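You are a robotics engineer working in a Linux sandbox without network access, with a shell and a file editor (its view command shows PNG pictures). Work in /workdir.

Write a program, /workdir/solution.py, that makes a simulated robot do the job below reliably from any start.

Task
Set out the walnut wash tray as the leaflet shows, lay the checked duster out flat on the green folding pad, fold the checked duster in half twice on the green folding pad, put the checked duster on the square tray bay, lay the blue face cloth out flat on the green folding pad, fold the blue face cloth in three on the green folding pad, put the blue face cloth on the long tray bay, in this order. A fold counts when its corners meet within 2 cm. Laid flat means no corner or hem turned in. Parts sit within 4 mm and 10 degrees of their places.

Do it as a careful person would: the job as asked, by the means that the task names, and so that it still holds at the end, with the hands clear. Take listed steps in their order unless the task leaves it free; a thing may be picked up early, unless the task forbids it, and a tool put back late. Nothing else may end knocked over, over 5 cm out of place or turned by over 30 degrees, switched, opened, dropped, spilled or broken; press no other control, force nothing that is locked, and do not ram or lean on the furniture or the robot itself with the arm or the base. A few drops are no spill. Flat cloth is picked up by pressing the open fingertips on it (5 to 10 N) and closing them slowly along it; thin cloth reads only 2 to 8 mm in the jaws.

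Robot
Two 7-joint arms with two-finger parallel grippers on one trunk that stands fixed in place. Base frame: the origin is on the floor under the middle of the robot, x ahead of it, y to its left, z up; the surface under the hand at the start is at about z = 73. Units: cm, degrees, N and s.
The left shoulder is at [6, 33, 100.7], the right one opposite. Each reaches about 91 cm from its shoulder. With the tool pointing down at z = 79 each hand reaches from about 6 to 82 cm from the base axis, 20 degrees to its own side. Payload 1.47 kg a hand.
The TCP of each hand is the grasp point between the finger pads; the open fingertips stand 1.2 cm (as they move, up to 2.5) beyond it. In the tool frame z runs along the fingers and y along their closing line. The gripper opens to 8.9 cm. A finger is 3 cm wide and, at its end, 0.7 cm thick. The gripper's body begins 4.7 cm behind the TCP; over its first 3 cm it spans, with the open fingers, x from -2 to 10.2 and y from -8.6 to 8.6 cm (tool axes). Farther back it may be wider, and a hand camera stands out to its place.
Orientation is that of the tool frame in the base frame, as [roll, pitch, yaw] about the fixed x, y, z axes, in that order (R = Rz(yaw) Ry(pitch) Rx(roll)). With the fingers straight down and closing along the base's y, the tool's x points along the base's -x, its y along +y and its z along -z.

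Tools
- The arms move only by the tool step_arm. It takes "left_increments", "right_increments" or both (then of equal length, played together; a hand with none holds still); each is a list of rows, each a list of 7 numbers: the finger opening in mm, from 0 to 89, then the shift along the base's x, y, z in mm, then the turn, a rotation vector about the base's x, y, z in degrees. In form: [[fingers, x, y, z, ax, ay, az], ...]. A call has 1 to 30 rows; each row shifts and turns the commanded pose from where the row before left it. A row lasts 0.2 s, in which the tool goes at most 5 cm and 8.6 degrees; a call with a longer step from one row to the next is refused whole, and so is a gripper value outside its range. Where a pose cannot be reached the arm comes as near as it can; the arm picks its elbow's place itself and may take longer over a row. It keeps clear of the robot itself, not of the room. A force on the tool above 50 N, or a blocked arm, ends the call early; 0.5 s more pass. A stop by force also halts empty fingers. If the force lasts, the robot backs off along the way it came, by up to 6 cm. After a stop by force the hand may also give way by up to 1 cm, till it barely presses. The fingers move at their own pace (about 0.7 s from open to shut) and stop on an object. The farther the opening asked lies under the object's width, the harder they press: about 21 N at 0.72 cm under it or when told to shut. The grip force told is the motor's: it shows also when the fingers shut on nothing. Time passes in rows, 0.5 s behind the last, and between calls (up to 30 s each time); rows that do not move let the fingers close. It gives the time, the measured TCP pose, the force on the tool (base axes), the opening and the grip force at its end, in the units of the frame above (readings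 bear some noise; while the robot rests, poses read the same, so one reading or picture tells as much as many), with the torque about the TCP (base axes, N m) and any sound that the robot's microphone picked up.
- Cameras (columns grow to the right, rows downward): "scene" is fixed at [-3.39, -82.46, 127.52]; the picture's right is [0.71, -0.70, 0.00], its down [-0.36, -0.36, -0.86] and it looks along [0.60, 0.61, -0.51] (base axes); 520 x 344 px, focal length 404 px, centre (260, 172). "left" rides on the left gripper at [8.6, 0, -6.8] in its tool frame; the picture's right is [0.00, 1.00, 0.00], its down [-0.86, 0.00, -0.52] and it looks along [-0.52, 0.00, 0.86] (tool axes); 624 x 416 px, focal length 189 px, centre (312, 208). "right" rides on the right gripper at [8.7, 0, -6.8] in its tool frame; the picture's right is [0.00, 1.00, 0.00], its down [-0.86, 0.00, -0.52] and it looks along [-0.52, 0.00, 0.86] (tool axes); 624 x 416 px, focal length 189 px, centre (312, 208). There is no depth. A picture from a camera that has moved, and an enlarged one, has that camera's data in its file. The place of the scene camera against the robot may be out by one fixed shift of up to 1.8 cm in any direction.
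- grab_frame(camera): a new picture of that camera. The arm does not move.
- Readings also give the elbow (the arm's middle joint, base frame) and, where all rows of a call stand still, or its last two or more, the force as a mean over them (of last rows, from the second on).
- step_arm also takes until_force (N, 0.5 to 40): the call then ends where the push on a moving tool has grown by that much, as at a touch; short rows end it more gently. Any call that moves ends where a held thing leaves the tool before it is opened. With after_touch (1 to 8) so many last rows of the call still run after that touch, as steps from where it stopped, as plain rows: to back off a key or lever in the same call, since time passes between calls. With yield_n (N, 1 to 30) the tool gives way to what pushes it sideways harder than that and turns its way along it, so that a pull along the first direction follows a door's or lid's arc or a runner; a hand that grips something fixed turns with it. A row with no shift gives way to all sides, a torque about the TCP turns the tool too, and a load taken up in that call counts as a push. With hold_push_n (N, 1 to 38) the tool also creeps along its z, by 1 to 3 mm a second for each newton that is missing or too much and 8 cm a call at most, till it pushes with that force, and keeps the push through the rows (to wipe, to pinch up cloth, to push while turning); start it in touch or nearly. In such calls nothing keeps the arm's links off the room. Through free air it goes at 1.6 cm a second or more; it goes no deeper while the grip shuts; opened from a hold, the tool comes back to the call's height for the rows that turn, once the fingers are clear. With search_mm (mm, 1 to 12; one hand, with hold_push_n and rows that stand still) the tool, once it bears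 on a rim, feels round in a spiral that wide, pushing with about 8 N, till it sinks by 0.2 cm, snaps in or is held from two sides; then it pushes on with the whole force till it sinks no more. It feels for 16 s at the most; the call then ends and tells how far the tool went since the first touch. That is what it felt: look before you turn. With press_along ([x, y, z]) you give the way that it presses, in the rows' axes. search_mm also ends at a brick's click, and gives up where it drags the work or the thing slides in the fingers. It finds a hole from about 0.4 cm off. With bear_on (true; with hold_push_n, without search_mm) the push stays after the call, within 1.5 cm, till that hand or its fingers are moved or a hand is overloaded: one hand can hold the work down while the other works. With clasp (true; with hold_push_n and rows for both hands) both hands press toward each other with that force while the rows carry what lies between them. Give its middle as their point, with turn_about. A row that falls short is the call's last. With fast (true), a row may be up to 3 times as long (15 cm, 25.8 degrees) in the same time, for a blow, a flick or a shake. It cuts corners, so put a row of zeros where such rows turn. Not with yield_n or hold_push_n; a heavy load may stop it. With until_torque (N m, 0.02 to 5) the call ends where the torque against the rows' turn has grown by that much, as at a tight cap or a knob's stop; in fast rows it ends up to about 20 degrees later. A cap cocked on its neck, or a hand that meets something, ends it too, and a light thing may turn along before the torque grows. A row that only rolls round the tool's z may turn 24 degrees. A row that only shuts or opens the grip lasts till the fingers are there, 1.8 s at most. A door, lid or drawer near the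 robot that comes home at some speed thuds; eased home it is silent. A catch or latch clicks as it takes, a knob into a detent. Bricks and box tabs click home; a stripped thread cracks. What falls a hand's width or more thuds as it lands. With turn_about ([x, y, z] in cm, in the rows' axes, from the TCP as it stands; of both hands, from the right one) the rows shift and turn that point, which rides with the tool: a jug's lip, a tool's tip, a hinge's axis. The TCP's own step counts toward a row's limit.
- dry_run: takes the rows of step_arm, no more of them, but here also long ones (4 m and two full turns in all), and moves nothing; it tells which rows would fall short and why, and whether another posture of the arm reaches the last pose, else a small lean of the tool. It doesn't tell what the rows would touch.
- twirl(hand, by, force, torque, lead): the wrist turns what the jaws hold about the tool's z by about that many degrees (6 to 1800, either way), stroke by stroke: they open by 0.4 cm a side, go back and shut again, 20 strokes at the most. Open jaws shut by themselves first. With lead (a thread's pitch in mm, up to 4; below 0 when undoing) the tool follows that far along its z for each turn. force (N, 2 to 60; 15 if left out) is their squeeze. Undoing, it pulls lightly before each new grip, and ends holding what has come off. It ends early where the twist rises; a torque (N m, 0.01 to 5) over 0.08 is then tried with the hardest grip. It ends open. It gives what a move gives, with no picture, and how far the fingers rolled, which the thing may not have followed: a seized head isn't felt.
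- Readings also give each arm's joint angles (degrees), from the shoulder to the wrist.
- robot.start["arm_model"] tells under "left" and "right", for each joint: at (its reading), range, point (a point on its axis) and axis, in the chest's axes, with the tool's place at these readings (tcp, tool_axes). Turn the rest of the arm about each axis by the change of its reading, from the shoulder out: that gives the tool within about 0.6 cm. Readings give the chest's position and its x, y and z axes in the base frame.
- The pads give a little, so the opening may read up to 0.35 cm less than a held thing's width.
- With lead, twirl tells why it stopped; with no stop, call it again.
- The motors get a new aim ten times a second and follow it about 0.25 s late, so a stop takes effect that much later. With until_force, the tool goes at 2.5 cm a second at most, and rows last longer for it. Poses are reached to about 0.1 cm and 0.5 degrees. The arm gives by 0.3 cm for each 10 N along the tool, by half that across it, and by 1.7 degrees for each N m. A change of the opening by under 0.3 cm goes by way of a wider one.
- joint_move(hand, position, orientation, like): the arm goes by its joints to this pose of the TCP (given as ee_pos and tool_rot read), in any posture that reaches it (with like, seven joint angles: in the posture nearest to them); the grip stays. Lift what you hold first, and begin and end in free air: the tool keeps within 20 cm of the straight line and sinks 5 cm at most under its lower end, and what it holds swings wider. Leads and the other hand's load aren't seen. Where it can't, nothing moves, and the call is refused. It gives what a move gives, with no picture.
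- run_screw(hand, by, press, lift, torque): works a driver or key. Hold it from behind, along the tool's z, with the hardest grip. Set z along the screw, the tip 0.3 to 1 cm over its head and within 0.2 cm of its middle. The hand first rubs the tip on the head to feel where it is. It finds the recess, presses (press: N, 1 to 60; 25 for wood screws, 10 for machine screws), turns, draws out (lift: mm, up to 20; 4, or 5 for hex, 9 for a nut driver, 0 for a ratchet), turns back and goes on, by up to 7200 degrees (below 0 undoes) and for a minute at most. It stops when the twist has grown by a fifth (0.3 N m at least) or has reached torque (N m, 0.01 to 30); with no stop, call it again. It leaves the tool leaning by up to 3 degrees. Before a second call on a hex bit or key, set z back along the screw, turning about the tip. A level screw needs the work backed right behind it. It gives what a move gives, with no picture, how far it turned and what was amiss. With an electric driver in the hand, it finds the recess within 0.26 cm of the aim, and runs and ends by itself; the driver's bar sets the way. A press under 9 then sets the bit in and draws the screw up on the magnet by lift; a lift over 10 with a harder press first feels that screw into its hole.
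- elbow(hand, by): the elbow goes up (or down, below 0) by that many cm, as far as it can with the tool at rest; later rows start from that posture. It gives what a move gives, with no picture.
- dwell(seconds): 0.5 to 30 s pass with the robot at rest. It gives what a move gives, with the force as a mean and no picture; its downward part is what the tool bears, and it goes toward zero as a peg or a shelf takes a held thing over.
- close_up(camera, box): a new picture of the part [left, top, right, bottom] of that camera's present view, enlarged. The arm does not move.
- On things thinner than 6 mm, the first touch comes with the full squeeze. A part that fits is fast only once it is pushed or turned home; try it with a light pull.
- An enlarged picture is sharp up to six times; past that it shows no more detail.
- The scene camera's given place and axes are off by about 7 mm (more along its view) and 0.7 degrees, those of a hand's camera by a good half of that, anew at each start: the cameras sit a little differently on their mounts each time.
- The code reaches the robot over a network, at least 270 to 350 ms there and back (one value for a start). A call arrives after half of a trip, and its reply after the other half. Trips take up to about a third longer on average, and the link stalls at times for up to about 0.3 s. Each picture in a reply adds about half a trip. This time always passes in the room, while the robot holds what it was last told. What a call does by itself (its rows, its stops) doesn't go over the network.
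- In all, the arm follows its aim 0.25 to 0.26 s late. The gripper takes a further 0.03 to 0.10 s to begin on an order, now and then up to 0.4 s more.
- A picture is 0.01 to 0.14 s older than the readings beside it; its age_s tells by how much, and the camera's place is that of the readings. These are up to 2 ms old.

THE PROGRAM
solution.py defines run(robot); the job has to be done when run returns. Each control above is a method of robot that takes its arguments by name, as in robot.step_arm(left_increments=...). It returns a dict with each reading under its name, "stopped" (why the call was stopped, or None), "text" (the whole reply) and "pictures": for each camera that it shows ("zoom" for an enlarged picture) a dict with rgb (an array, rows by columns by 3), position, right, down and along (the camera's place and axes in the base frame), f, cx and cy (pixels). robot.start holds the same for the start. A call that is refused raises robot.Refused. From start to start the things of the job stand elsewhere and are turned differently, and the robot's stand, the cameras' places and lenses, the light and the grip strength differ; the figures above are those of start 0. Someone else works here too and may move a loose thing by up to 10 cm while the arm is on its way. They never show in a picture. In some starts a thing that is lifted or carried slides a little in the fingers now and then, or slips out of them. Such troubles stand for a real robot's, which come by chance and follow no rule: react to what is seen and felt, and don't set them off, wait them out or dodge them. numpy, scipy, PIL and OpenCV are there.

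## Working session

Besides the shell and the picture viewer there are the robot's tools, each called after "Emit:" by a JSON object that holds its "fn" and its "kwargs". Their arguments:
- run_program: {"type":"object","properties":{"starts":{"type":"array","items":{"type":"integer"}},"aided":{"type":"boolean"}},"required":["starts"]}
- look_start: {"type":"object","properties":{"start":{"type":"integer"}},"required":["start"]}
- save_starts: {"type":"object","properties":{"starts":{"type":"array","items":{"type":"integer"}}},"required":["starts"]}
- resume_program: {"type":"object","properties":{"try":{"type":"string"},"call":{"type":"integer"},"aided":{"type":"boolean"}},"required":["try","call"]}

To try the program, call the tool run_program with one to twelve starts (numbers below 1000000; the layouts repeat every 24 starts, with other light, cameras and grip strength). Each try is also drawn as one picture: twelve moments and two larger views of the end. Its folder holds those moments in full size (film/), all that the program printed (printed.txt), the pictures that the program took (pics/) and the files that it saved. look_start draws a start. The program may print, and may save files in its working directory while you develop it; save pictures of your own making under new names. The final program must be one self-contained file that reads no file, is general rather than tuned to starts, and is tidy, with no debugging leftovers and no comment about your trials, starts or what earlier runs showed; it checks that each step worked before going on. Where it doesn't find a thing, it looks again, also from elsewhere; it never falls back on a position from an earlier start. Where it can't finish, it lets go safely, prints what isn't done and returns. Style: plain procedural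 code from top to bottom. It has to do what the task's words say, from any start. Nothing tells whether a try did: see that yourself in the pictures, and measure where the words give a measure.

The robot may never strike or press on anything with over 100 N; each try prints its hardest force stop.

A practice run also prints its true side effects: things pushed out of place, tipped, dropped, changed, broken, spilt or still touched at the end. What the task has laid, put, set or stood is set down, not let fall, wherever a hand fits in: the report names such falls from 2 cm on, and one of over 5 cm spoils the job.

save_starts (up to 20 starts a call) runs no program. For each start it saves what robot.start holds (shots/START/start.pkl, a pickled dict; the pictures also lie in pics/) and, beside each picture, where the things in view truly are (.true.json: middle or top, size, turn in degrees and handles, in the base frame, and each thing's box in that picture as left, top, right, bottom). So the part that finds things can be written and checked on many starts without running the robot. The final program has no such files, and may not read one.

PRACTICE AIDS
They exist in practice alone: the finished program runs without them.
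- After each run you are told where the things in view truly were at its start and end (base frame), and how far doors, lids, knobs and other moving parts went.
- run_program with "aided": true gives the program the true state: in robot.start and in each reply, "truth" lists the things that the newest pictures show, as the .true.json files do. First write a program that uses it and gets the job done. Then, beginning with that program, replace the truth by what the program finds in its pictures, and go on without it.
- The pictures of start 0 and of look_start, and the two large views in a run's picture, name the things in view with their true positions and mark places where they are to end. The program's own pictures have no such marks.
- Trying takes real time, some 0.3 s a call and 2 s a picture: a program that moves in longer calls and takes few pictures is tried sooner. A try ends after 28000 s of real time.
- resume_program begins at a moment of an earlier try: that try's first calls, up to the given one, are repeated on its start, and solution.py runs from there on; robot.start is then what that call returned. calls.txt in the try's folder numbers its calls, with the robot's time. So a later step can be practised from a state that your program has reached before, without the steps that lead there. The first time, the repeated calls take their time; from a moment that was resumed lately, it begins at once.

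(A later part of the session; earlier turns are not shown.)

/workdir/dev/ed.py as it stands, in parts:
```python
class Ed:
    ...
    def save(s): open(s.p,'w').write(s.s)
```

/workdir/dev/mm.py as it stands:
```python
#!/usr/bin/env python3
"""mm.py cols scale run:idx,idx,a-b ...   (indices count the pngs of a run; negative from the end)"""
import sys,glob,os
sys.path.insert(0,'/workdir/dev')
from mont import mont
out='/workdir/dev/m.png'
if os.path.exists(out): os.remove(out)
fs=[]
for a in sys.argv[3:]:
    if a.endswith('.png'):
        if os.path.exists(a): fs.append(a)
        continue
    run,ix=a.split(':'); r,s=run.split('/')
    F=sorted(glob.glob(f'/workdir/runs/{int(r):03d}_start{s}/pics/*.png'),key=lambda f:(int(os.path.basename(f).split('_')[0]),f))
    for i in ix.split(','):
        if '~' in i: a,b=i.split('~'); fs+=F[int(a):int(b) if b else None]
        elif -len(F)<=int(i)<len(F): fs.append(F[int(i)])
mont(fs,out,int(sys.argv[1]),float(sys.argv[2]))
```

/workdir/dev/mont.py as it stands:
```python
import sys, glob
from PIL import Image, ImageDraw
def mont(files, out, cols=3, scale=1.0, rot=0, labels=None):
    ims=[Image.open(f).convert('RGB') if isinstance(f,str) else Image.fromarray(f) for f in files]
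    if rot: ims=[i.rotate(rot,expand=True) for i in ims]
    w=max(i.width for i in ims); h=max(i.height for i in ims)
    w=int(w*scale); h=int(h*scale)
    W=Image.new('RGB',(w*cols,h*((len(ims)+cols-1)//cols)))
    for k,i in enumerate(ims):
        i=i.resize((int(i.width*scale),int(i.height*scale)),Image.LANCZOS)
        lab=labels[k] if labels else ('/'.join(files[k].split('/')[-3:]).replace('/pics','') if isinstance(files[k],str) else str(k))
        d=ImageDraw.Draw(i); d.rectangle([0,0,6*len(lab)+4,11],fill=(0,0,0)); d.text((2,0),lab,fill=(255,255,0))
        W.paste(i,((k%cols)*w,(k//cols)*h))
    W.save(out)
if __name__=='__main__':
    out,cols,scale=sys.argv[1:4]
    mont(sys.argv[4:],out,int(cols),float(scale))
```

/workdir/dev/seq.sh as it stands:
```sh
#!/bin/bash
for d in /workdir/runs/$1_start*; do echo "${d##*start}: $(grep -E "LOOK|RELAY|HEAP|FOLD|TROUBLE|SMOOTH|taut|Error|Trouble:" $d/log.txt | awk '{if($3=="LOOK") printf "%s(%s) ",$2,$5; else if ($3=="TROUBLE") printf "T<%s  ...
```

Emit:
{"fn": "run_program", "kwargs": {"starts": [0,4,10,6,12,16,3,7,11,1,5,9], "aided": true}}

```text
start 0: the program ran to its end; ended at 364 s after 142 calls; force stops 0; side effects: none; picture: runs/016_start0/film.png
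truly, at the start (base frame, cm): white soap dish middle [74.2, -0.9, 74.2], turned -75.0 degrees; lilac guest soap middle [70.5, 12.4, 74.2], turned 88.0 degrees; teal tooth mug middle [73.8, -13.5, 77.2], turned -121.0 degrees; green shampoo bottle middle [72.5, -29.0, 76.6], turned -93.0 degrees; orange shower gel bottle middle [74.1, -38.0, 76.6], turned 12.0 degrees; pink lotion bottle middle [71.8, -22.5, 76.6], turned 65.0 degrees; checked duster middle [43.1, 19.0, 74.8]; green folding pad top [50.5, -11.5, 73.3], turned 90.0 degrees; square tray bay top [44.3, -41.2, 73.6], turned 90.0 degrees; blue face cloth middle [63.1, 24.0, 75.3]; long tray bay top [50.5, -56.6, 73.6], turned 90.0 degrees; walnut wash tray middle [50.5, -47.5, 73.9], turned -90.0 degrees
truly, at the end (base frame, cm): teal tooth mug middle [73.8, -13.5, 77.2], turned -121.0 degrees; green shampoo bottle middle [72.5, -29.0, 76.6], turned -93.0 degrees; orange shower gel bottle middle [74.1, -38.0, 76.6], turned 12.0 degrees; pink lotion bottle middle [72.0, -22.5, 76.6], turned 65.0 degrees; checked duster middle [46.0, -38.6, 74.6]; green folding pad top [50.5, -11.5, 73.3], turned 90.0 degrees; square tray bay top [44.3, -41.2, 73.6], turned 90.0 degrees; long tray bay top [50.5, -56.6, 73.6], turned 90.0 degrees; walnut wash tray middle [50.5, -47.5, 73.9], turned -90.0 degrees

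start 4: the program ran to its end; ended at 416 s after 163 calls; force stops 0; side effects: none; picture: runs/016_start4/film.png
truly, at the start (base frame, cm): white soap dish middle [68.6, 9.7, 74.2], turned 95.0 degrees; lilac guest soap middle [70.3, -6.7, 74.2], turned 148.0 degrees; teal tooth mug middle [71.3, -29.8, 77.2], turned 175.0 degrees; green shampoo bottle middle [67.8, -20.2, 76.6], turned -129.0 degrees; orange shower gel bottle middle [67.0, -39.1, 76.6], turned -18.0 degrees; pink lotion bottle middle [73.1, 1.2, 76.6], turned 86.0 degrees; checked duster middle [40.0, 30.1, 75.2]; green folding pad top [45.5, -1.5, 73.3], turned 90.0 degrees; square tray bay top [39.3, -31.2, 73.6], turned 90.0 degrees; blue face cloth middle [65.7, 31.2, 74.9]; long tray bay top [45.5, -46.6, 73.6], turned 90.0 degrees; walnut wash tray middle [45.5, -37.5, 73.9], turned -90.0 degrees
truly, at the end (base frame, cm): white soap dish middle [68.6, 9.7, 74.2], turned 95.0 degrees; lilac guest soap middle [70.3, -6.7, 74.2], turned 148.0 degrees; teal tooth mug middle [71.3, -29.8, 77.2], turned 175.0 degrees; green shampoo bottle middle [67.8, -20.2, 76.6], turned -129.0 degrees; orange shower gel bottle middle [67.0, -39.1, 76.6], turned -18.0 degrees; pink lotion bottle middle [73.1, 1.2, 76.6], turned 86.0 degrees; checked duster middle [40.8, -28.6, 74.5]; green folding pad top [45.5, -1.5, 73.3], turned 90.0 degrees; square tray bay top [39.3, -31.2, 73.6], turned 90.0 degrees; blue face cloth middle [65.7, 31.2, 74.9]; long tray bay top [45.5, -46.6, 73.6], turned 90.0 degrees; walnut wash tray middle [45.5, -37.5, 73.9], turned -90.0 degrees

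start 10: the program ran to its end; ended at 357 s after 135 calls; force stops 0; side effects: none; picture: runs/016_start10/film.png
truly, at the start (base frame, cm): white soap dish middle [69.2, 15.5, 74.2], turned -91.0 degrees; lilac guest soap middle [68.0, 28.4, 74.2], turned -153.0 degrees; teal tooth mug middle [68.7, 5.6, 77.2], turned -169.0 degrees; green shampoo bottle middle [65.4, -18.7, 76.6], turned -118.0 degrees; orange shower gel bottle middle [67.2, -8.0, 76.6], turned 25.0 degrees; pink lotion bottle middle [71.5, -22.2, 76.6], turned 118.0 degrees; checked duster middle [33.9, 35.1, 75.4]; green folding pad top [45.5, 8.5, 73.3], turned 90.0 degrees; square tray bay top [39.3, -21.2, 73.6], turned 90.0 degrees; blue face cloth middle [57.3, 44.7, 75.0]; long tray bay top [45.5, -36.6, 73.6], turned 90.0 degrees; walnut wash tray middle [45.5, -27.5, 73.9], turned -90.0 degrees; wash tray leaflet middle [85.9, 3.7, 86.3], turned -88.0 degrees
truly, at the end (base frame, cm): white soap dish middle [69.2, 15.5, 74.2], turned -91.0 degrees; lilac guest soap middle [68.0, 28.4, 74.2], turned -153.0 degrees; teal tooth mug middle [68.7, 5.6, 77.2], turned -169.0 degrees; green shampoo bottle middle [65.4, -18.7, 76.6], turned -118.0 degrees; orange shower gel bottle middle [67.2, -8.0, 76.6], turned 25.0 degrees; pink lotion bottle middle [71.5, -22.2, 76.6], turned 118.0 degrees; checked duster middle [42.5, -17.8, 74.8]; green folding pad top [45.5, 8.5, 73.3], turned 90.0 degrees; square tray bay top [39.3, -21.2, 73.6], turned 90.0 degrees; blue face cloth middle [57.3, 44.7, 75.0]; long tray bay top [45.5, -36.6, 73.6], turned 90.0 degrees; walnut wash tray middle [45.5, -27.5, 73.9], turned -90.0 degrees

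start 6: the program ran to its end; ended at 374 s after 137 calls; force stops 0; side effects: none; picture: runs/016_start6/film.png
truly, at the start (base frame, cm): white soap dish middle [64.3, -10.0, 74.2], turned 43.0 degrees; lilac guest soap middle [64.3, 14.9, 74.2], turned 59.0 degrees; teal tooth mug middle [70.3, -34.8, 77.2], turned 148.0 degrees; green shampoo bottle middle [59.6, -46.0, 76.6], turned 169.0 degrees; orange shower gel bottle middle [62.0, -34.5, 76.6], turned -148.0 degrees; pink lotion bottle middle [63.5, -25.3, 76.6], turned -48.0 degrees; checked duster middle [28.4, 24.2, 75.0]; green folding pad top [40.5, -6.5, 73.3], turned 90.0 degrees; square tray bay top [34.3, -36.2, 73.6], turned 90.0 degrees; blue face cloth middle [51.2, 27.5, 75.4]; long tray bay top [40.5, -51.6, 73.6], turned 90.0 degrees; walnut wash tray middle [40.5, -42.5, 73.9], turned -90.0 degrees
truly, at the end (base frame, cm): white soap dish middle [64.3, -10.0, 74.2], turned 43.0 degrees; lilac guest soap middle [64.3, 14.9, 74.2], turned 59.0 degrees; teal tooth mug middle [70.3, -34.8, 77.2], turned 148.0 degrees; green shampoo bottle middle [59.6, -46.0, 76.6], turned 169.0 degrees; orange shower gel bottle middle [62.0, -34.5, 76.6], turned -148.0 degrees; pink lotion bottle middle [63.5, -25.3, 76.6], turned -48.0 degrees; checked duster middle [33.6, -35.2, 74.5]; green folding pad top [40.5, -6.5, 73.3], turned 90.0 degrees; square tray bay top [34.3, -36.2, 73.6], turned 90.0 degrees; blue face cloth middle [51.2, 27.5, 75.4]; long tray bay top [40.5, -51.6, 73.6], turned 90.0 degrees; walnut wash tray middle [40.5, -42.5, 73.9], turned -90.0 degrees

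start 12: the program ran to its end; ended at 349 s after 132 calls; force stops 0; side effects: none; picture: runs/016_start12/film.png
truly, at the start (base frame, cm): white soap dish middle [76.2, 3.2, 74.2], turned -67.0 degrees; lilac guest soap middle [76.2, 17.0, 74.2], turned 43.0 degrees; teal tooth mug middle [77.1, -10.6, 77.2], turned 40.0 degrees; green shampoo bottle middle [73.1, -41.7, 76.6], turned 14.0 degrees; orange shower gel bottle middle [75.4, -25.6, 76.6], turned -162.0 degrees; pink lotion bottle middle [70.1, -5.6, 76.6], turned 92.0 degrees; checked duster middle [36.3, 26.4, 74.4]; green folding pad top [50.5, -1.5, 73.3], turned 90.0 degrees; square tray bay top [44.3, -31.2, 73.6], turned 90.0 degrees; blue face cloth middle [60.4, 28.7, 75.2]; long tray bay top [50.5, -46.6, 73.6], turned 90.0 degrees; walnut wash tray middle [50.5, -37.5, 73.9], turned -90.0 degrees; wash tray leaflet middle [92.9, -5.0, 86.3], turned -90.0 degrees
truly, at the end (base frame, cm): white soap dish middle [76.2, 3.2, 74.2], turned -67.0 degrees; lilac guest soap middle [76.2, 17.0, 74.2], turned 43.0 degrees; teal tooth mug middle [77.1, -10.6, 77.2], turned 40.0 degrees; green shampoo bottle middle [73.1, -41.7, 76.6], turned 14.0 degrees; orange shower gel bottle middle [75.4, -25.6, 76.6], turned -162.0 degrees; pink lotion bottle middle [70.1, -5.6, 76.6], turned 92.0 degrees; checked duster middle [44.7, -31.9, 74.9]; green folding pad top [50.5, -1.5, 73.3], turned 90.0 degrees; square tray bay top [44.3, -31.2, 73.6], turned 90.0 degrees; blue face cloth middle [60.4, 28.7, 75.2]; long tray bay top [50.5, -46.6, 73.6], turned 90.0 degrees; walnut wash tray middle [50.5, -37.5, 73.9], turned -90.0 degrees

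start 16: the program ran to its end; ended at 350 s after 130 calls; force stops 0; side effects: none; picture: runs/016_start16/film.png
truly, at the start (base frame, cm): white soap dish middle [68.4, 10.1, 74.2], turned 90.0 degrees; lilac guest soap middle [60.2, 11.5, 74.2], turned -99.0 degrees; teal tooth mug middle [61.2, -1.8, 77.2], turned 90.0 degrees; green shampoo bottle middle [63.3, 22.8, 76.6], turned 120.0 degrees; orange shower gel bottle middle [68.1, -3.9, 76.6], turned -165.0 degrees; pink lotion bottle middle [61.7, -23.9, 76.6], turned -76.0 degrees; checked duster middle [37.4, 40.0, 74.7]; green folding pad top [40.5, 8.5, 73.3], turned 90.0 degrees; square tray bay top [34.3, -21.2, 73.6], turned 90.0 degrees; blue face cloth middle [53.7, 42.4, 74.8]; long tray bay top [40.5, -36.6, 73.6], turned 90.0 degrees; walnut wash tray middle [40.5, -27.5, 73.9], turned -90.0 degrees; wash tray leaflet middle [82.9, 5.0, 86.3], turned -90.0 degrees
truly, at the end (base frame, cm): white soap dish middle [68.4, 10.1, 74.2], turned 90.0 degrees; lilac guest soap middle [60.2, 11.5, 74.2], turned -99.0 degrees; teal tooth mug middle [64.0, -0.9, 77.2], turned 111.0 degrees; green shampoo bottle middle [63.3, 22.8, 76.6], turned 120.0 degrees; orange shower gel bottle middle [68.1, -3.9, 76.6], turned -165.0 degrees; pink lotion bottle middle [61.7, -23.9, 76.6], turned -76.0 degrees; checked duster middle [33.7, -21.5, 75.3]; green folding pad top [40.5, 8.5, 73.3], turned 90.0 degrees; square tray bay top [34.3, -21.2, 73.6], turned 90.0 degrees; blue face cloth middle [53.7, 42.4, 74.8]; long tray bay top [40.5, -36.6, 73.6], turned 90.0 degrees; walnut wash tray middle [40.5, -27.5, 73.9], turned -90.0 degrees

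start 3: the program ran to its end; ended at 378 s after 155 calls; force stops 0; side effects: none; picture: runs/016_start3/film.png
truly, at the start (base frame, cm): white soap dish middle [71.1, -2.7, 74.2], turned -87.0 degrees; lilac guest soap middle [70.3, 11.3, 74.2], turned 56.0 degrees; teal tooth mug middle [68.9, -14.0, 77.2], turned -161.0 degrees; green shampoo bottle middle [69.6, -42.3, 76.6], turned -92.0 degrees; orange shower gel bottle middle [70.7, -26.9, 76.6], turned 104.0 degrees; pink lotion bottle middle [75.4, -37.0, 76.6], turned -172.0 degrees; checked duster middle [35.9, 15.7, 75.4]; green folding pad top [45.5, -6.5, 73.3], turned 90.0 degrees; square tray bay top [39.3, -36.2, 73.6], turned 90.0 degrees; blue face cloth middle [58.1, 25.9, 75.0]; long tray bay top [45.5, -51.6, 73.6], turned 90.0 degrees; walnut wash tray middle [45.5, -42.5, 73.9], turned -90.0 degrees
truly, at the end (base frame, cm): white soap dish middle [71.1, -2.7, 74.2], turned -87.0 degrees; lilac guest soap middle [70.3, 11.3, 74.2], turned 56.0 degrees; teal tooth mug middle [68.9, -14.0, 77.2], turned -161.0 degrees; green shampoo bottle middle [69.6, -42.3, 76.6], turned -92.0 degrees; orange shower gel bottle middle [70.7, -26.9, 76.6], turned 104.0 degrees; pink lotion bottle middle [75.4, -37.0, 76.6], turned -172.0 degrees; checked duster middle [35.7, 15.8, 75.2]; green folding pad top [45.5, -6.5, 73.3], turned 90.0 degrees; square tray bay top [39.3, -36.2, 73.6], turned 90.0 degrees; blue face cloth middle [45.2, -50.5, 74.6]; long tray bay top [45.5, -51.6, 73.6], turned 90.0 degrees; walnut wash tray middle [45.5, -42.5, 73.9], turned -90.0 degrees

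start 7: the program ran to its end; ended at 431 s after 174 calls; force stops 0; side effects: none; picture: runs/016_start7/film.png
truly, at the start (base frame, cm): white soap dish middle [70.5, 9.1, 74.2], turned 20.0 degrees; lilac guest soap middle [72.4, 22.7, 74.2], turned -38.0 degrees; teal tooth mug middle [72.5, -7.2, 77.2], turned -80.0 degrees; green shampoo bottle middle [67.2, -22.6, 76.6], turned -173.0 degrees; orange shower gel bottle middle [70.0, -39.1, 76.6], turned -28.0 degrees; pink lotion bottle middle [66.6, -16.7, 76.6], turned 102.0 degrees; checked duster middle [37.4, 34.1, 74.8]; green folding pad top [45.5, 3.5, 73.3], turned 90.0 degrees; square tray bay top [39.3, -26.2, 73.6], turned 90.0 degrees; blue face cloth middle [57.0, 33.1, 75.1]; long tray bay top [45.5, -41.6, 73.6], turned 90.0 degrees; walnut wash tray middle [45.5, -32.5, 73.9], turned -90.0 degrees
truly, at the end (base frame, cm): white soap dish middle [70.5, 9.1, 74.2], turned 20.0 degrees; lilac guest soap middle [72.4, 22.7, 74.2], turned -38.0 degrees; teal tooth mug middle [72.5, -7.2, 77.2], turned -80.0 degrees; green shampoo bottle middle [67.2, -22.6, 76.6], turned -173.0 degrees; orange shower gel bottle middle [70.0, -39.1, 76.6], turned -28.0 degrees; pink lotion bottle middle [66.6, -16.7, 76.6], turned 102.0 degrees; checked duster middle [37.4, 34.1, 74.8]; green folding pad top [45.5, 3.5, 73.3], turned 90.0 degrees; square tray bay top [39.3, -26.2, 73.6], turned 90.0 degrees; blue face cloth middle [45.7, -42.2, 74.1]; long tray bay top [45.5, -41.6, 73.6], turned 90.0 degrees; walnut wash tray middle [45.5, -32.5, 73.9], turned -90.0 degrees

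start 11: the program ran to its end; ended at 358 s after 130 calls; force stops 0; side effects: none; picture: runs/016_start11/film.png
truly, at the start (base frame, cm): white soap dish middle [65.4, 15.7, 74.2], turned 30.0 degrees; lilac guest soap middle [64.9, 26.6, 74.2], turned -21.0 degrees; teal tooth mug middle [68.0, 0.2, 77.2], turned 16.0 degrees; green shampoo bottle middle [63.5, -16.7, 76.6], turned -123.0 degrees; orange shower gel bottle middle [67.6, -27.8, 76.6], turned 117.0 degrees; pink lotion bottle middle [66.9, -8.4, 76.6], turned 116.0 degrees; checked duster middle [36.3, 31.1, 75.1]; green folding pad top [40.5, 8.5, 73.3], turned 90.0 degrees; square tray bay top [34.3, -21.2, 73.6], turned 90.0 degrees; blue face cloth middle [57.1, 39.1, 75.1]; long tray bay top [40.5, -36.6, 73.6], turned 90.0 degrees; walnut wash tray middle [40.5, -27.5, 73.9], turned -90.0 degrees
truly, at the end (base frame, cm): white soap dish middle [65.4, 15.7, 74.2], turned 30.0 degrees; lilac guest soap middle [64.9, 26.6, 74.2], turned -21.0 degrees; teal tooth mug middle [68.0, 0.2, 77.2], turned 16.0 degrees; green shampoo bottle middle [63.5, -16.7, 76.6], turned -123.0 degrees; orange shower gel bottle middle [67.6, -27.8, 76.6], turned 117.0 degrees; pink lotion bottle middle [66.9, -8.4, 76.6], turned 116.0 degrees; checked duster middle [36.2, 31.1, 75.1]; green folding pad top [40.5, 8.5, 73.3], turned 90.0 degrees; square tray bay top [34.3, -21.2, 73.6], turned 90.0 degrees; blue face cloth middle [40.0, -36.8, 74.4]; long tray bay top [40.5, -36.6, 73.6], turned 90.0 degrees; walnut wash tray middle [40.5, -27.5, 73.9], turned -90.0 degrees

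start 1: the program ran to its end; ended at 374 s after 144 calls; force stops 0; side effects: none; picture: runs/016_start1/film.png
truly, at the start (base frame, cm): white soap dish middle [74.7, 0.9, 74.2], turned -101.0 degrees; lilac guest soap middle [73.0, 21.9, 74.2], turned 25.0 degrees; teal tooth mug middle [76.5, -12.9, 77.2], turned -168.0 degrees; green shampoo bottle middle [70.5, -25.4, 76.6], turned -102.0 degrees; orange shower gel bottle middle [70.1, -36.2, 76.6], turned 90.0 degrees; pink lotion bottle middle [80.8, -29.3, 76.6], turned 148.0 degrees; checked duster middle [46.2, 28.5, 75.0]; green folding pad top [50.5, -1.5, 73.3], turned 90.0 degrees; square tray bay top [44.3, -31.2, 73.6], turned 90.0 degrees; blue face cloth middle [62.8, 29.7, 75.2]; long tray bay top [50.5, -46.6, 73.6], turned 90.0 degrees; walnut wash tray middle [50.5, -37.5, 73.9], turned -90.0 degrees
truly, at the end (base frame, cm): white soap dish middle [74.7, 0.9, 74.2], turned -101.0 degrees; lilac guest soap middle [73.0, 21.9, 74.2], turned 25.0 degrees; teal tooth mug middle [76.5, -12.9, 77.2], turned -168.0 degrees; green shampoo bottle middle [70.5, -25.4, 76.6], turned -102.0 degrees; orange shower gel bottle middle [70.1, -36.2, 76.6], turned 90.0 degrees; pink lotion bottle middle [80.8, -29.3, 76.6], turned 148.0 degrees; checked duster middle [46.2, 28.5, 75.0]; green folding pad top [50.5, -1.5, 73.3], turned 90.0 degrees; square tray bay top [44.3, -31.2, 73.6], turned 90.0 degrees; blue face cloth middle [50.6, -48.2, 74.3]; long tray bay top [50.5, -46.6, 73.6], turned 90.0 degrees; walnut wash tray middle [50.5, -37.5, 73.9], turned -90.0 degrees

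start 5: the program ran to its end; ended at 291 s after 114 calls; force stops 0; side effects: wash towel is still touched; picture: runs/016_start5/film.png
truly, at the start (base frame, cm): white soap dish middle [63.7, -1.0, 74.2], turned -78.0 degrees; lilac guest soap middle [64.8, 14.9, 74.2], turned -172.0 degrees; teal tooth mug middle [64.5, -15.6, 77.2], turned -166.0 degrees; green shampoo bottle middle [67.9, -23.6, 76.6], turned 143.0 degrees; orange shower gel bottle middle [59.9, -36.1, 76.6], turned -115.0 degrees; pink lotion bottle middle [71.8, -34.2, 76.6], turned -104.0 degrees; checked duster middle [27.2, 24.7, 74.5]; green folding pad top [40.5, -1.5, 73.3], turned 90.0 degrees; square tray bay top [34.3, -31.2, 73.6], turned 90.0 degrees; blue face cloth middle [50.0, 35.5, 74.9]; long tray bay top [40.5, -46.6, 73.6], turned 90.0 degrees; walnut wash tray middle [40.5, -37.5, 73.9], turned -90.0 degrees; wash tray leaflet middle [82.1, -2.0, 86.3], turned -88.0 degrees
truly, at the end (base frame, cm): white soap dish middle [63.7, -1.0, 74.2], turned -78.0 degrees; lilac guest soap middle [64.8, 14.9, 74.2], turned -172.0 degrees; teal tooth mug middle [64.5, -15.6, 77.2], turned -166.0 degrees; green shampoo bottle middle [67.9, -23.6, 76.6], turned 143.0 degrees; orange shower gel bottle middle [59.9, -36.1, 76.6], turned -115.0 degrees; pink lotion bottle middle [71.8, -34.2, 76.6], turned -104.0 degrees; checked duster middle [27.2, 24.7, 74.5]; green folding pad top [40.5, -1.5, 73.3], turned 90.0 degrees; square tray bay top [34.3, -31.2, 73.6], turned 90.0 degrees; blue face cloth middle [42.4, -1.1, 74.1]; long tray bay top [40.5, -46.6, 73.6], turned 90.0 degrees; wash tray leaflet middle [82.1, -2.0, 86.3], turned -88.0 degrees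; walnut wash tray middle [40.5, -37.5, 73.9], turned -90.0 degrees

start 9: the program ran to its end; ended at 460 s after 175 calls; force stops 0; side effects: none; picture: runs/016_start9/film.png
truly, at the start (base frame, cm): white soap dish middle [64.0, -3.2, 74.2], turned -88.0 degrees; lilac guest soap middle [65.4, 14.7, 74.2], turned -119.0 degrees; teal tooth mug middle [64.0, -14.0, 77.2], turned -90.0 degrees; green shampoo bottle middle [64.8, -28.9, 76.6], turned 1.0 degrees; orange shower gel bottle middle [60.8, -21.3, 76.6], turned -75.0 degrees; pink lotion bottle middle [65.4, -41.3, 76.6], turned 48.0 degrees; checked duster middle [34.4, 17.6, 74.7]; green folding pad top [40.5, -6.5, 73.3], turned 90.0 degrees; square tray bay top [34.3, -36.2, 73.6], turned 90.0 degrees; blue face cloth middle [53.5, 23.2, 75.2]; long tray bay top [40.5, -51.6, 73.6], turned 90.0 degrees; walnut wash tray middle [40.5, -42.5, 73.9], turned -90.0 degrees; wash tray leaflet middle [82.4, -9.2, 86.3], turned -93.0 degrees
truly, at the end (base frame, cm): white soap dish middle [64.0, -3.2, 74.2], turned -88.0 degrees; lilac guest soap middle [65.4, 14.7, 74.2], turned -119.0 degrees; teal tooth mug middle [64.0, -14.0, 77.2], turned -90.0 degrees; green shampoo bottle middle [64.8, -28.9, 76.6], turned 1.0 degrees; orange shower gel bottle middle [60.8, -21.3, 76.6], turned -75.0 degrees; pink lotion bottle middle [65.4, -41.3, 76.6], turned 48.0 degrees; checked duster middle [30.6, 5.6, 74.3]; green folding pad top [40.5, -6.5, 73.3], turned 90.0 degrees; square tray bay top [34.3, -36.2, 73.6], turned 90.0 degrees; blue face cloth middle [42.4, -55.0, 74.5]; long tray bay top [40.5, -51.6, 73.6], turned 90.0 degrees; walnut wash tray middle [40.5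, -42.5, 73.9], turned -90.0 degrees
```

```bash
cd /workdir; sed -i 's/LOOK|RELAY|HEAP/LOOK|MISS|RELAY|HEAP/' dev/seq.sh; bash dev/seq.sh 016; for s in 0 4 10 6 12 16 3 7 11 1 5 9; do echo "== $s $(ls runs/016_start$s/pics/*.png | wc -l)"; sed -n '/FOLD/,$p' runs/016_start$s/log.txt | grep -E "LOOK" | cut -d' ' -f2,4-17 | cut -c1-110; done
```

```text
0: #13(190) H t #22(687) R M M #24(705) R #26(735) S0 #28(759) R M #30(736) F #33(380) #36(242) #40(240) 
1: #13(132) H t #25(425) R #27(585) R #29(601) R #31(592) F #34(411) M #37(211) #41(199) 
10: #13(163) #14(161) H t #23(724) R #25(734) R #27(726) S0 #29(765) R #31(698) F #34(377) #37(238) #41(256) 
11: #13(117) H t #22(525) R #24(609) R #26(619) R #28(633) F #31(373) #34(194) !!<run_path>.Trouble: the left hand did not get there
12: #13(146) #14(161) H t #23(635) R #25(751) R #27(726) R #29(762) F #32(380) #35(197) #39(163) 
16: #13(324) H M T<cloth is not in> #14(217) #15(350) H t #24(660) R #26(720) R #28(724) F #31(385) #34(202) #38(159) 
3: #13(140) H t #22(520) R #24(607) R #26(612) R #28(615) S0 #30(613) F #33(421) #36(227) !!<run_path>.Trouble: the left hand did not get there
4: #13(151) H t #22(394) H t #31(643) R M #33(672) R M #35(747) F #38(365) #41(246) #45(244) 
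5: #13(177) #14(175) H t #26(398) R #28(593) R #30(603) R #32(611) F !!<run_path>.Trouble: the hem was not caught
6: #13(180) #14(181) H t #23(643) R #25(634) R #27(737) R #29(754) F M #32(376) #35(251) #39(238) 
7: #13(137) H t #31(293) H t #40(490) R #42(601) F #45(433) #48(194) #52(188) 
9: #13(152) H t #22(466) R #24(579) R #26(587) R #28(550) S0 #30(577) R #32(584) R #34(575) S0 #36(595) F #39(399) M M #42(206) #45(293) 
== 0 40
#33 area 380 sides [28.0, 13.7, 27.1, 13.9] gaps [0.7, 0.2, 0.2, 0.1] mid [-4.0,
#36 area 242 sides [19.9, 13.1, 12.3, 21.9] gaps [4.8, 0.1, 0.3, 0.1] mid [-4.7,
#40 area 240 sides [17.4, 14.6, 12.3, 21.2] gaps [4.0, 0.2, 0.2, 0.1] mid [-4.2,
== 4 45
#38 area 365 sides [13.9, 28.4, 12.3, 27.5] gaps [0.6, 0.4, 0.3, 0.2] mid [-8.4,
#41 area 246 sides [20.5, 17.3, 14.5, 12.6] gaps [0.2, 1.7, 0.3, 0.2] mid [-8.0,
#45 area 244 sides [18.1, 14.7, 12.9, 20.8] gaps [3.6, 0.0, 0.7, 0.1] mid [-4.1,
== 10 41
#34 area 377 sides [27.4, 14.1, 25.6, 14.6] gaps [0.9, 0.1, 0.1, 0.1] mid [-8.1,
#37 area 238 sides [22.1, 13.0, 15.0, 15.6] gaps [1.0, 0.5, 1.2, 1.1] mid [-9.6,
#41 area 256 sides [13.4, 17.6, 15.6, 21.1] gaps [0.5, 1.5, 2.9, 0.1] mid [-2.6,
== 6 39
#32 area 376 sides [28.6, 13.2, 27.5, 13.8] gaps [0.8, 0.6, 0.0, 0.1] mid [-2.2,
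#35 area 251 sides [9.7, 20.9, 15.8, 21.0] gaps [1.2, 1.1, 1.9, 1.1] mid [-2.6,
#39 area 238 sides [22.4, 15.3, 14.1, 14.6] gaps [0.6, 3.9, 0.0, 1.2] mid [-7.5,
== 12 39
#32 area 380 sides [28.5, 13.9, 27.7, 13.3] gaps [0.2, 0.5, 0.2, 0.3] mid [-3.4,
#35 area 197 sides [14.7, 13.9, 13.7, 14.1] gaps [0.4, 0.4, 0.7, 0.2] mid [-3.1,
#39 area 163 sides [12.7, 10.9, 13.8, 14.0] gaps [0.1, 0.3, 0.8, 0.3] mid [-5.0,
== 16 38
#31 area 385 sides [27.5, 13.8, 28.3, 13.8] gaps [0.0, 0.2, 0.3, 0.4] mid [-5.8,
#34 area 202 sides [13.9, 14.2, 14.3, 14.6] gaps [0.4, 0.3, 0.3, 0.2] mid [-6.6,
#38 area 159 sides [11.8, 14.7, 11.5, 13.3] gaps [1.2, 0.3, 1.4, 0.1] mid [-6.3,
== 3 39
#33 area 421 sides [26.2, 16.2, 25.0, 17.1] gaps [0.8, 1.6, 0.3, 0.1] mid [-2.9,
#36 area 227 sides [8.6, 25.1, 9.4, 26.5] gaps [0.7, 0.0, 0.6, 1.1] mid [-3.1,
== 7 52
#45 area 433 sides [25.4, 17.7, 23.2, 18.2] gaps [0.3, 0.5, 0.3, 0.5] mid [-0.1,
#48 area 194 sides [24.9, 7.8, 24.4, 7.9] gaps [0.4, 0.6, 0.2, 0.0] mid [-0.2,
#52 area 188 sides [8.9, 24.0, 7.0, 24.1] gaps [0.1, 1.5, 0.6, 0.8] mid [0.1,
== 11 37
#31 area 373 sides [14.4, 26.3, 14.6, 25.4] gaps [0.3, 0.3, 0.3, 0.2] mid [0.8,
#34 area 194 sides [7.7, 25.5, 7.1, 27.1] gaps [0.2, 0.2, 0.2, 0.5] mid [1.0,
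== 1 41
#34 area 411 sides [25.2, 17.2, 22.7, 17.6] gaps [0.8, 0.9, 0.8, 0.3] mid [1.1,
#37 area 211 sides [24.6, 9.1, 24.6, 8.2] gaps [0.3, 0.4, 0.0, 0.7] mid [0.8,
#41 area 199 sides [8.1, 24.9, 9.3, 22.1] gaps [0.1, 1.2, 0.6, 0.3] mid [-0.0,
== 5 33
== 9 45
#39 area 399 sides [23.8, 16.9, 22.8, 17.6] gaps [0.4, 1.3, 0.2, 0.3] mid [-0.2,
#42 area 206 sides [20.8, 7.0, 20.3, 13.7] gaps [0.1, 0.1, 0.7, 0.6] mid [1.7,
#45 area 293 sides [16.5, 19.2, 12.1, 26.2] gaps [1.4, 0.9, 1.1, 1.8] mid [1.4,
```

```bash
cd /workdir; python3 dev/mm.py 6 0.42 16/3:22~30 16/11:22~28 16/12:23~29 16/7:40~42 16/10:27~29
```

```text
(no output)
```

View /workdir/dev/m.png

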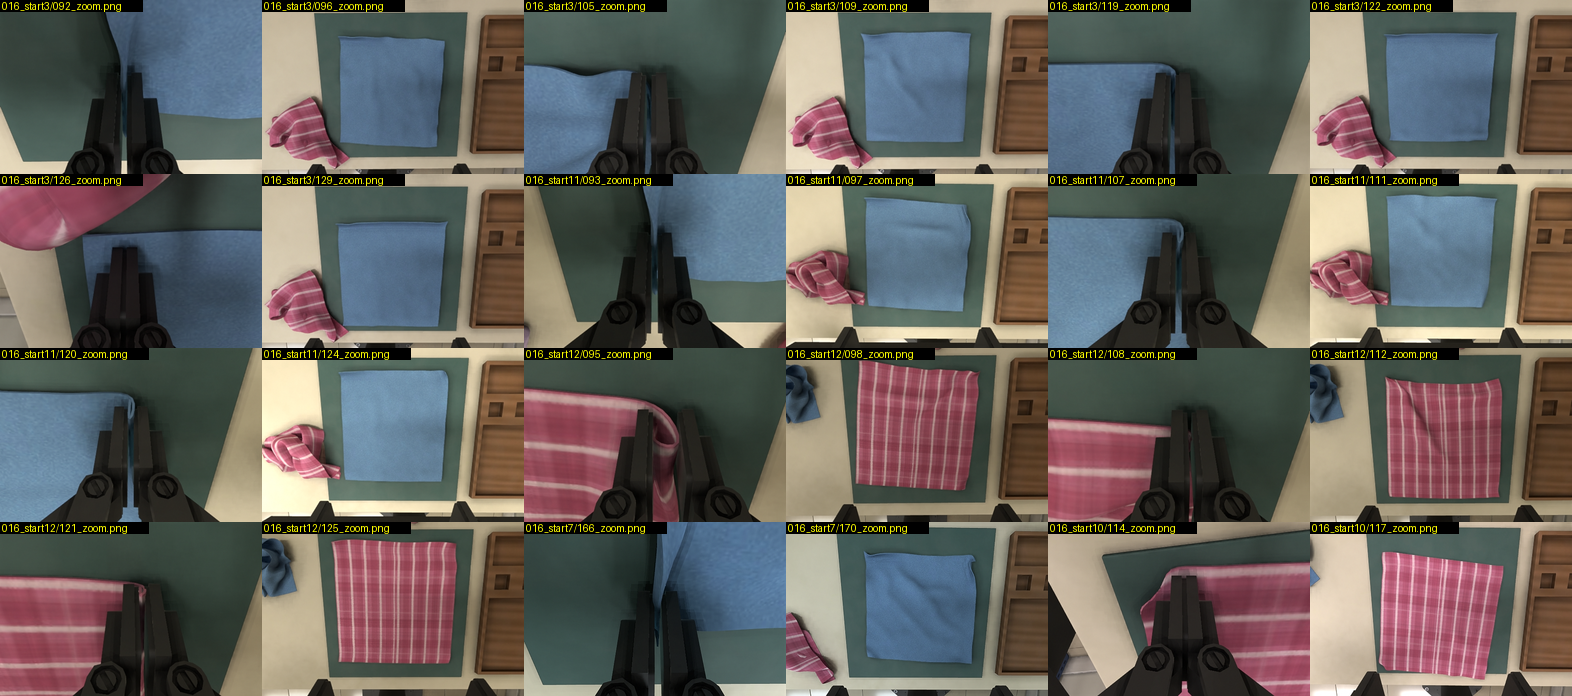

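```bash
cd /workdir; python3 - <<'E'
from PIL import Image
import glob
def P(s,i): return sorted(glob.glob(f'runs/016_start{s}/pics/*.png'),key=lambda f:(int(f.split('/')[-1].split('_')[0]),f))[i]
L=[(3,27),(11,27),(11,25),(1,30),(5,31),(9,33),(12,28),(10,26),(6,28)]
W=Image.new('RGB',(1560,3*300))
for k,(s,i) in enumerate(L):
    im=Image.open(P(s,i)); w,h=im.size
    W.paste(im.crop((int(w*.22),int(h*.05),int(w*.85),int(h*.6))).resize((520,300),Image.LANCZOS),((k%3)*520,(k//3)*300))
W.save('dev/m.png')
E
for s in 3 11 12 10 6 1 5; do grep -E "TRUE" runs/016_start$s/log.txt | sed -n 3,7p | cut -c1-140; done
```

```text
193s #24 TRUE [[-14.2, -11.6, 0.1], [10.7, -12.0, 0.6], [11.4, 11.4, 1.6], [-12.8, 13.1, 0.5]] top 1.7
223s #26 TRUE [[-12.4, 12.3, 0.1], [-12.7, -12.3, 0.3], [11.8, -12.1, 1.8], [12.2, 11.7, 1.0]] top 1.8
252s #28 TRUE [[-12.3, 12.4, 0.7], [-12.4, -12.1, 0.1], [12.0, -12.7, 1.5], [11.6, 11.9, 1.7]] top 1.7
266s #30 TRUE [[-15.4, 12.3, 0.6], [-15.7, -12.1, 0.1], [9.1, -12.5, 1.6], [8.5, 12.1, 1.8]] top 1.8
297s #33 TRUE [[-15.9, -3.8, 1.1], [8.1, -3.6, 0.3], [9.0, 11.4, 2.0], [-15.2, 12.5, 0.7]] top 2.4
204s #24 TRUE [[-12.7, -11.7, 0.2], [12.4, -10.9, 0.2], [13.0, 11.6, 1.8], [-11.3, 12.6, 0.1]] top 1.8
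237s #26 TRUE [[-11.1, 12.8, 0.1], [-11.3, -10.7, 0.1], [13.0, -11.9, 1.7], [13.4, 12.0, 1.5]] top 1.7
268s #28 TRUE [[-11.3, 12.3, 0.1], [-11.7, -12.4, 0.1], [13.8, -10.9, 0.7], [13.0, 11.9, 1.7]] top 1.9
298s #31 TRUE [[-12.1, 10.9, 0.1], [-12.1, -2.8, 0.2], [13.4, -2.6, 1.3], [12.4, 11.8, 1.7]] top 2.5
328s #34 TRUE [[-12.2, 3.5, 0.1], [-11.8, -3.7, 1.1], [13.5, -2.7, 1.1], [13.6, 4.3, 0.1]] top 2.1
161s #23 TRUE [[-9.3, 10.4, 1.9], [-9.3, -16.8, 0.1], [12.0, -12.6, 1.2], [12.5, 12.4, 1.0]] top 2.5
193s #25 TRUE [[-12.8, -10.8, 2.1], [13.5, -13.4, 0.3], [15.0, 12.5, 1.6], [-11.6, 15.7, 0.7]] top 2.1
222s #27 TRUE [[-15.1, 13.5, 0.1], [-15.3, -14.2, 0.5], [12.0, -12.2, 0.3], [12.6, 12.6, 0.1]] top 1.7
252s #29 TRUE [[-12.8, 14.1, 0.7], [-13.3, -13.3, 0.1], [13.9, -13.3, 0.1], [13.5, 13.4, 1.7]] top 1.7
284s #32 TRUE [[-9.2, 13.3, 3.3], [-9.5, -13.3, 0.7], [3.1, -13.1, 1.3], [3.3, 13.8, 0.1]] top 3.3
169s #23 TRUE [[-14.9, 10.5, 0.1], [-12.4, -16.7, 0.1], [12.9, -13.9, 1.8], [12.3, 11.4, 0.2]] top 2.4
200s #25 TRUE [[-13.5, 13.8, 0.1], [-12.1, -13.8, 1.4], [12.4, -13.5, 0.1], [13.2, 13.3, 1.6]] top 2.1
230s #27 TRUE [[-15.3, -11.7, 0.5], [12.4, -13.2, 0.1], [12.2, 13.0, 2.0], [-10.6, 15.3, 0.7]] top 2.0
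244s #29 TRUE [[-18.5, -11.4, 0.1], [9.2, -13.9, 0.1], [11.7, 13.5, 0.1], [-14.0, 15.7, 0.7]] top 0.7
278s #31 TRUE [[-12.9, 10.0, 1.2], [-13.0, -13.9, 0.1], [13.1, -13.7, 1.7], [11.3, 11.9, 0.7]] top 1.8
161s #23 TRUE [[-8.4, 12.2, 0.1], [-7.6, -14.5, 0.1], [15.5, -13.1, 0.3], [13.1, 12.8, 0.1]] top 2.8
192s #25 TRUE [[-11.5, 11.5, 0.1], [-8.8, -13.0, 0.2], [15.1, -10.7, 0.1], [10.0, 16.3, 1.1]] top 2.5
224s #27 TRUE [[-12.0, 12.9, 0.1], [-11.1, -13.4, 1.3], [13.1, -12.2, 0.1], [15.3, 14.0, 0.1]] top 1.7
264s #29 TRUE [[-11.3, 13.5, 0.9], [-11.8, -13.8, 0.5], [14.2, -13.1, 0.2], [13.6, 13.8, 1.8]] top 1.9
309s #32 TRUE [[-8.1, 13.0, 2.3], [-8.2, -13.9, 0.7], [4.7, -13.4, 0.8], [4.8, 13.6, 0.2]] top 2.3
206s #27 TRUE [[-12.1, 12.0, 0.1], [-10.6, -11.7, 0.4], [11.8, -12.8, 1.3], [12.4, 11.7, 0.1]] top 2.2
234s #29 TRUE [[-11.7, 11.9, 0.8], [-11.5, -13.4, 0.2], [11.5, -12.3, 0.1], [11.6, 11.9, 1.7]] top 1.7
263s #31 TRUE [[-10.1, 12.7, 1.3], [-10.8, -12.4, 0.1], [11.5, -13.0, 1.4], [11.4, 12.7, 0.1]] top 1.8
295s #34 TRUE [[-10.1, 12.5, 1.5], [-11.3, -3.8, 1.8], [12.8, -3.5, 1.0], [11.3, 12.6, 0.1]] top 1.8
335s #37 TRUE [[-11.5, -3.5, 1.6], [12.2, -5.0, 1.2], [12.9, 3.8, 0.6], [-11.4, 3.6, 0.5]] top 2.5
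180s #26 TRUE [[-13.9, -8.2, 0.1], [11.7, -12.1, 0.1], [14.2, 9.1, 0.1], [-11.3, 3.9, 0.6]] top 3.2
214s #28 TRUE [[-9.4, 12.1, 0.1], [-10.4, -12.8, 0.1], [13.0, -12.3, 1.6], [13.2, 13.0, 1.4]] top 1.7
245s #30 TRUE [[-10.0, 13.3, 0.1], [-9.9, -12.2, 0.1], [13.2, -12.2, 1.7], [13.1, 12.1, 1.7]] top 1.7
274s #32 TRUE [[-9.8, 12.2, 0.1], [-9.9, -13.3, 0.1], [12.9, -12.5, 0.1], [13.3, 12.8, 1.4]] top 1.7
```

View /workdir/dev/m.png

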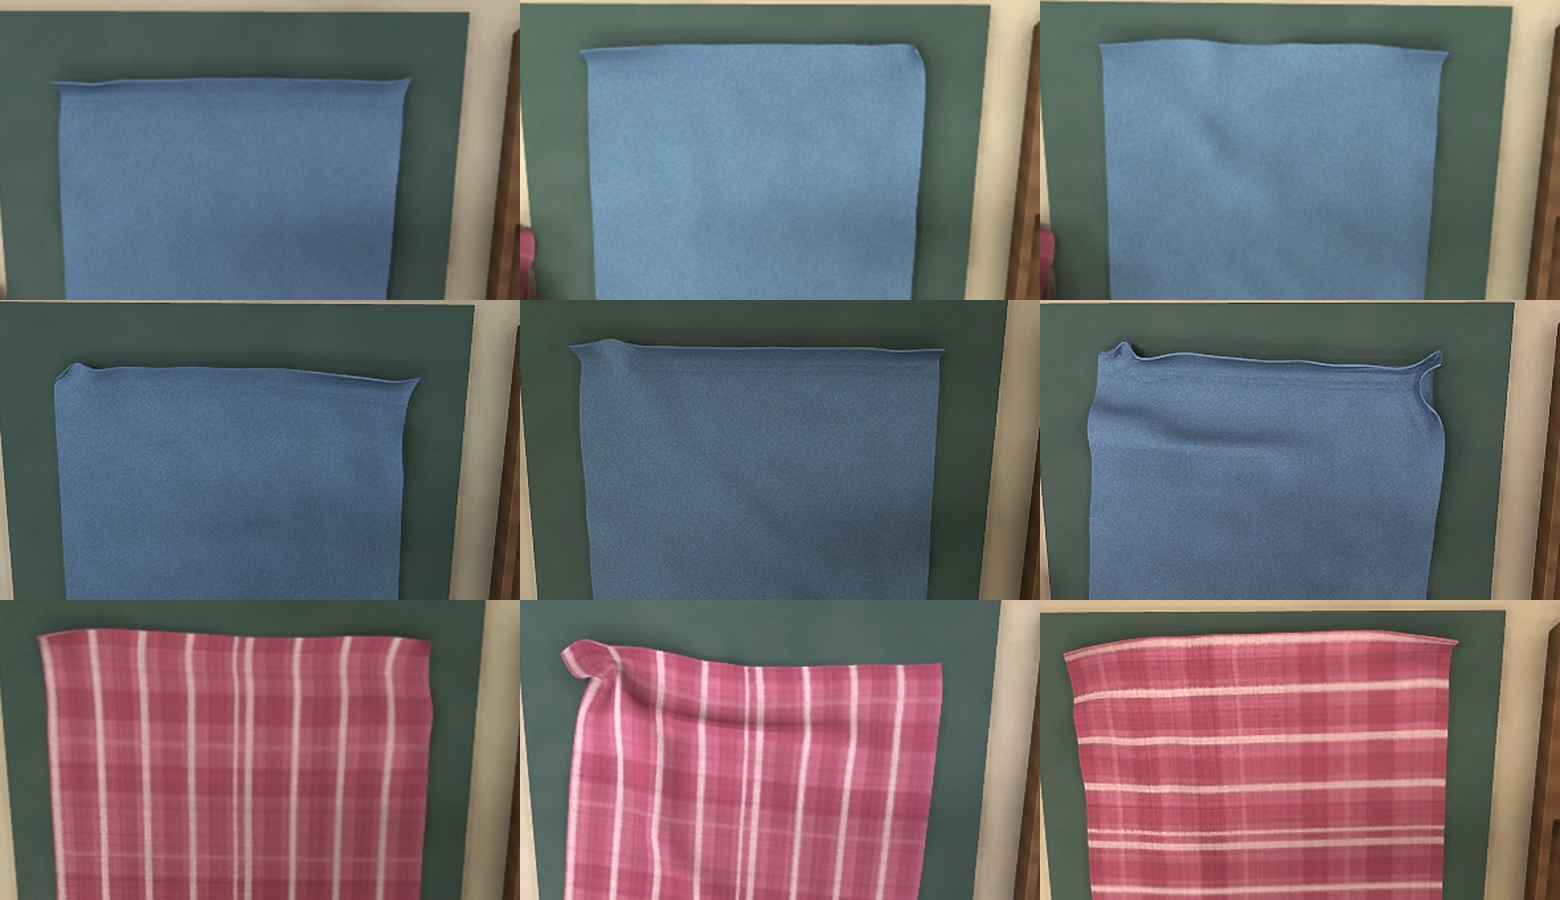

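```bash
cd /workdir; python3 dev/mm.py 8 0.33 16/0:32~40 16/4:37~45 16/10:33~41 16/6:31~39 16/12:31~39 16/16:30~38
```

```text
(no output)
```

View /workdir/dev/m.png

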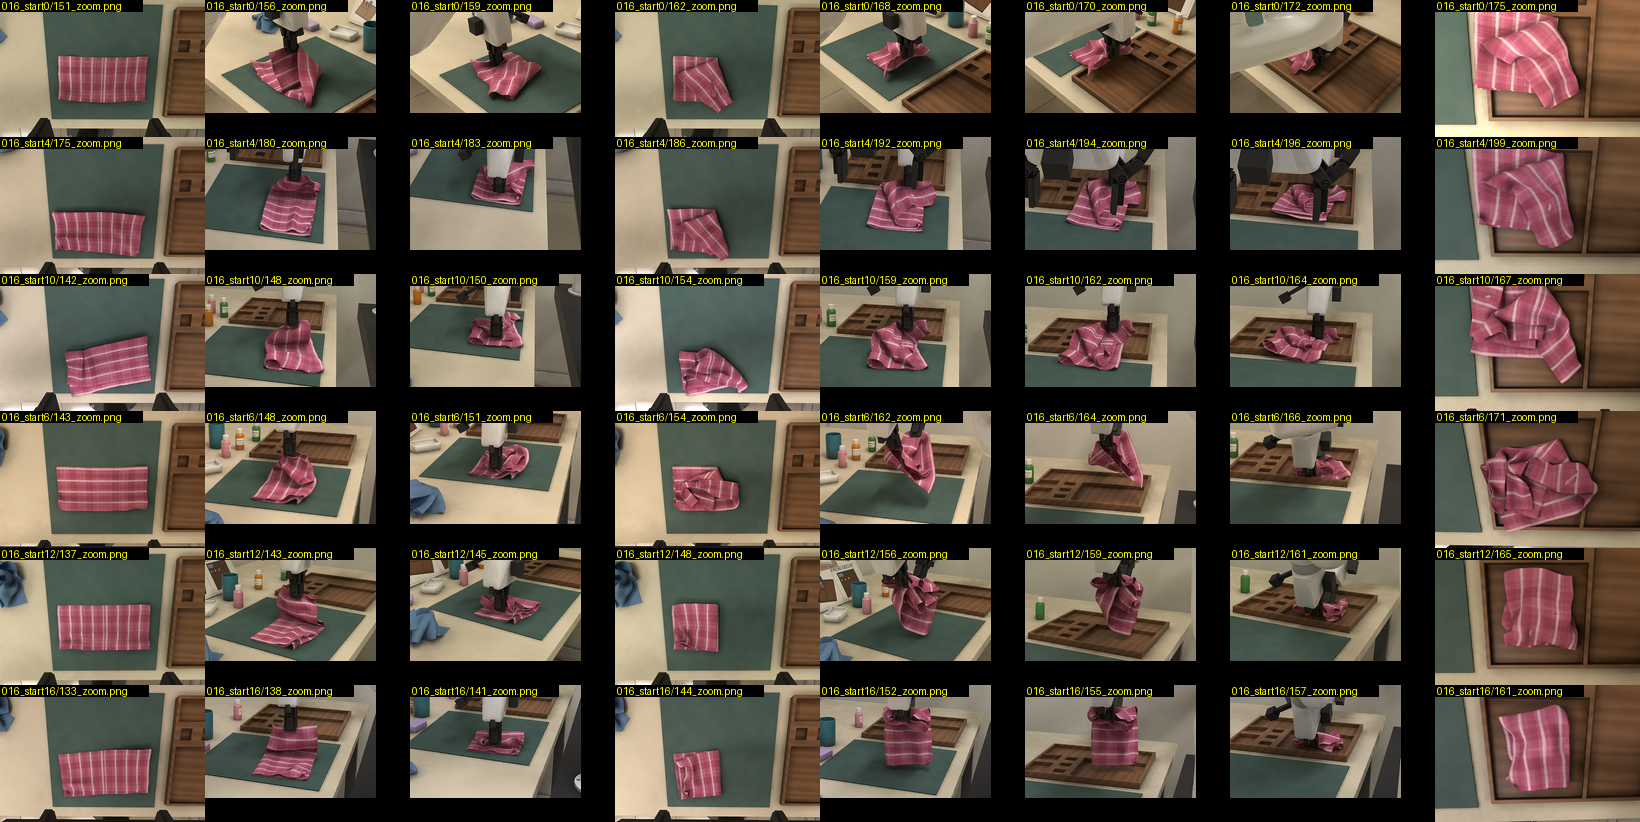

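```bash
cd /workdir; python3 dev/mm.py 4 0.7 16/0:33,34,35,39 16/16:31,33,34,37 16/12:32,34,35,38; cp dev/m.png dev/m1.png;  python3 dev/mm.py 7 0.38 16/3:30~33,33~37 16/7:42~49 16/11:28~35 16/1:31~38 16/9:36~43 16/7:49~52 16/1:38~41 16/9:44
```

```text
(no output)
```

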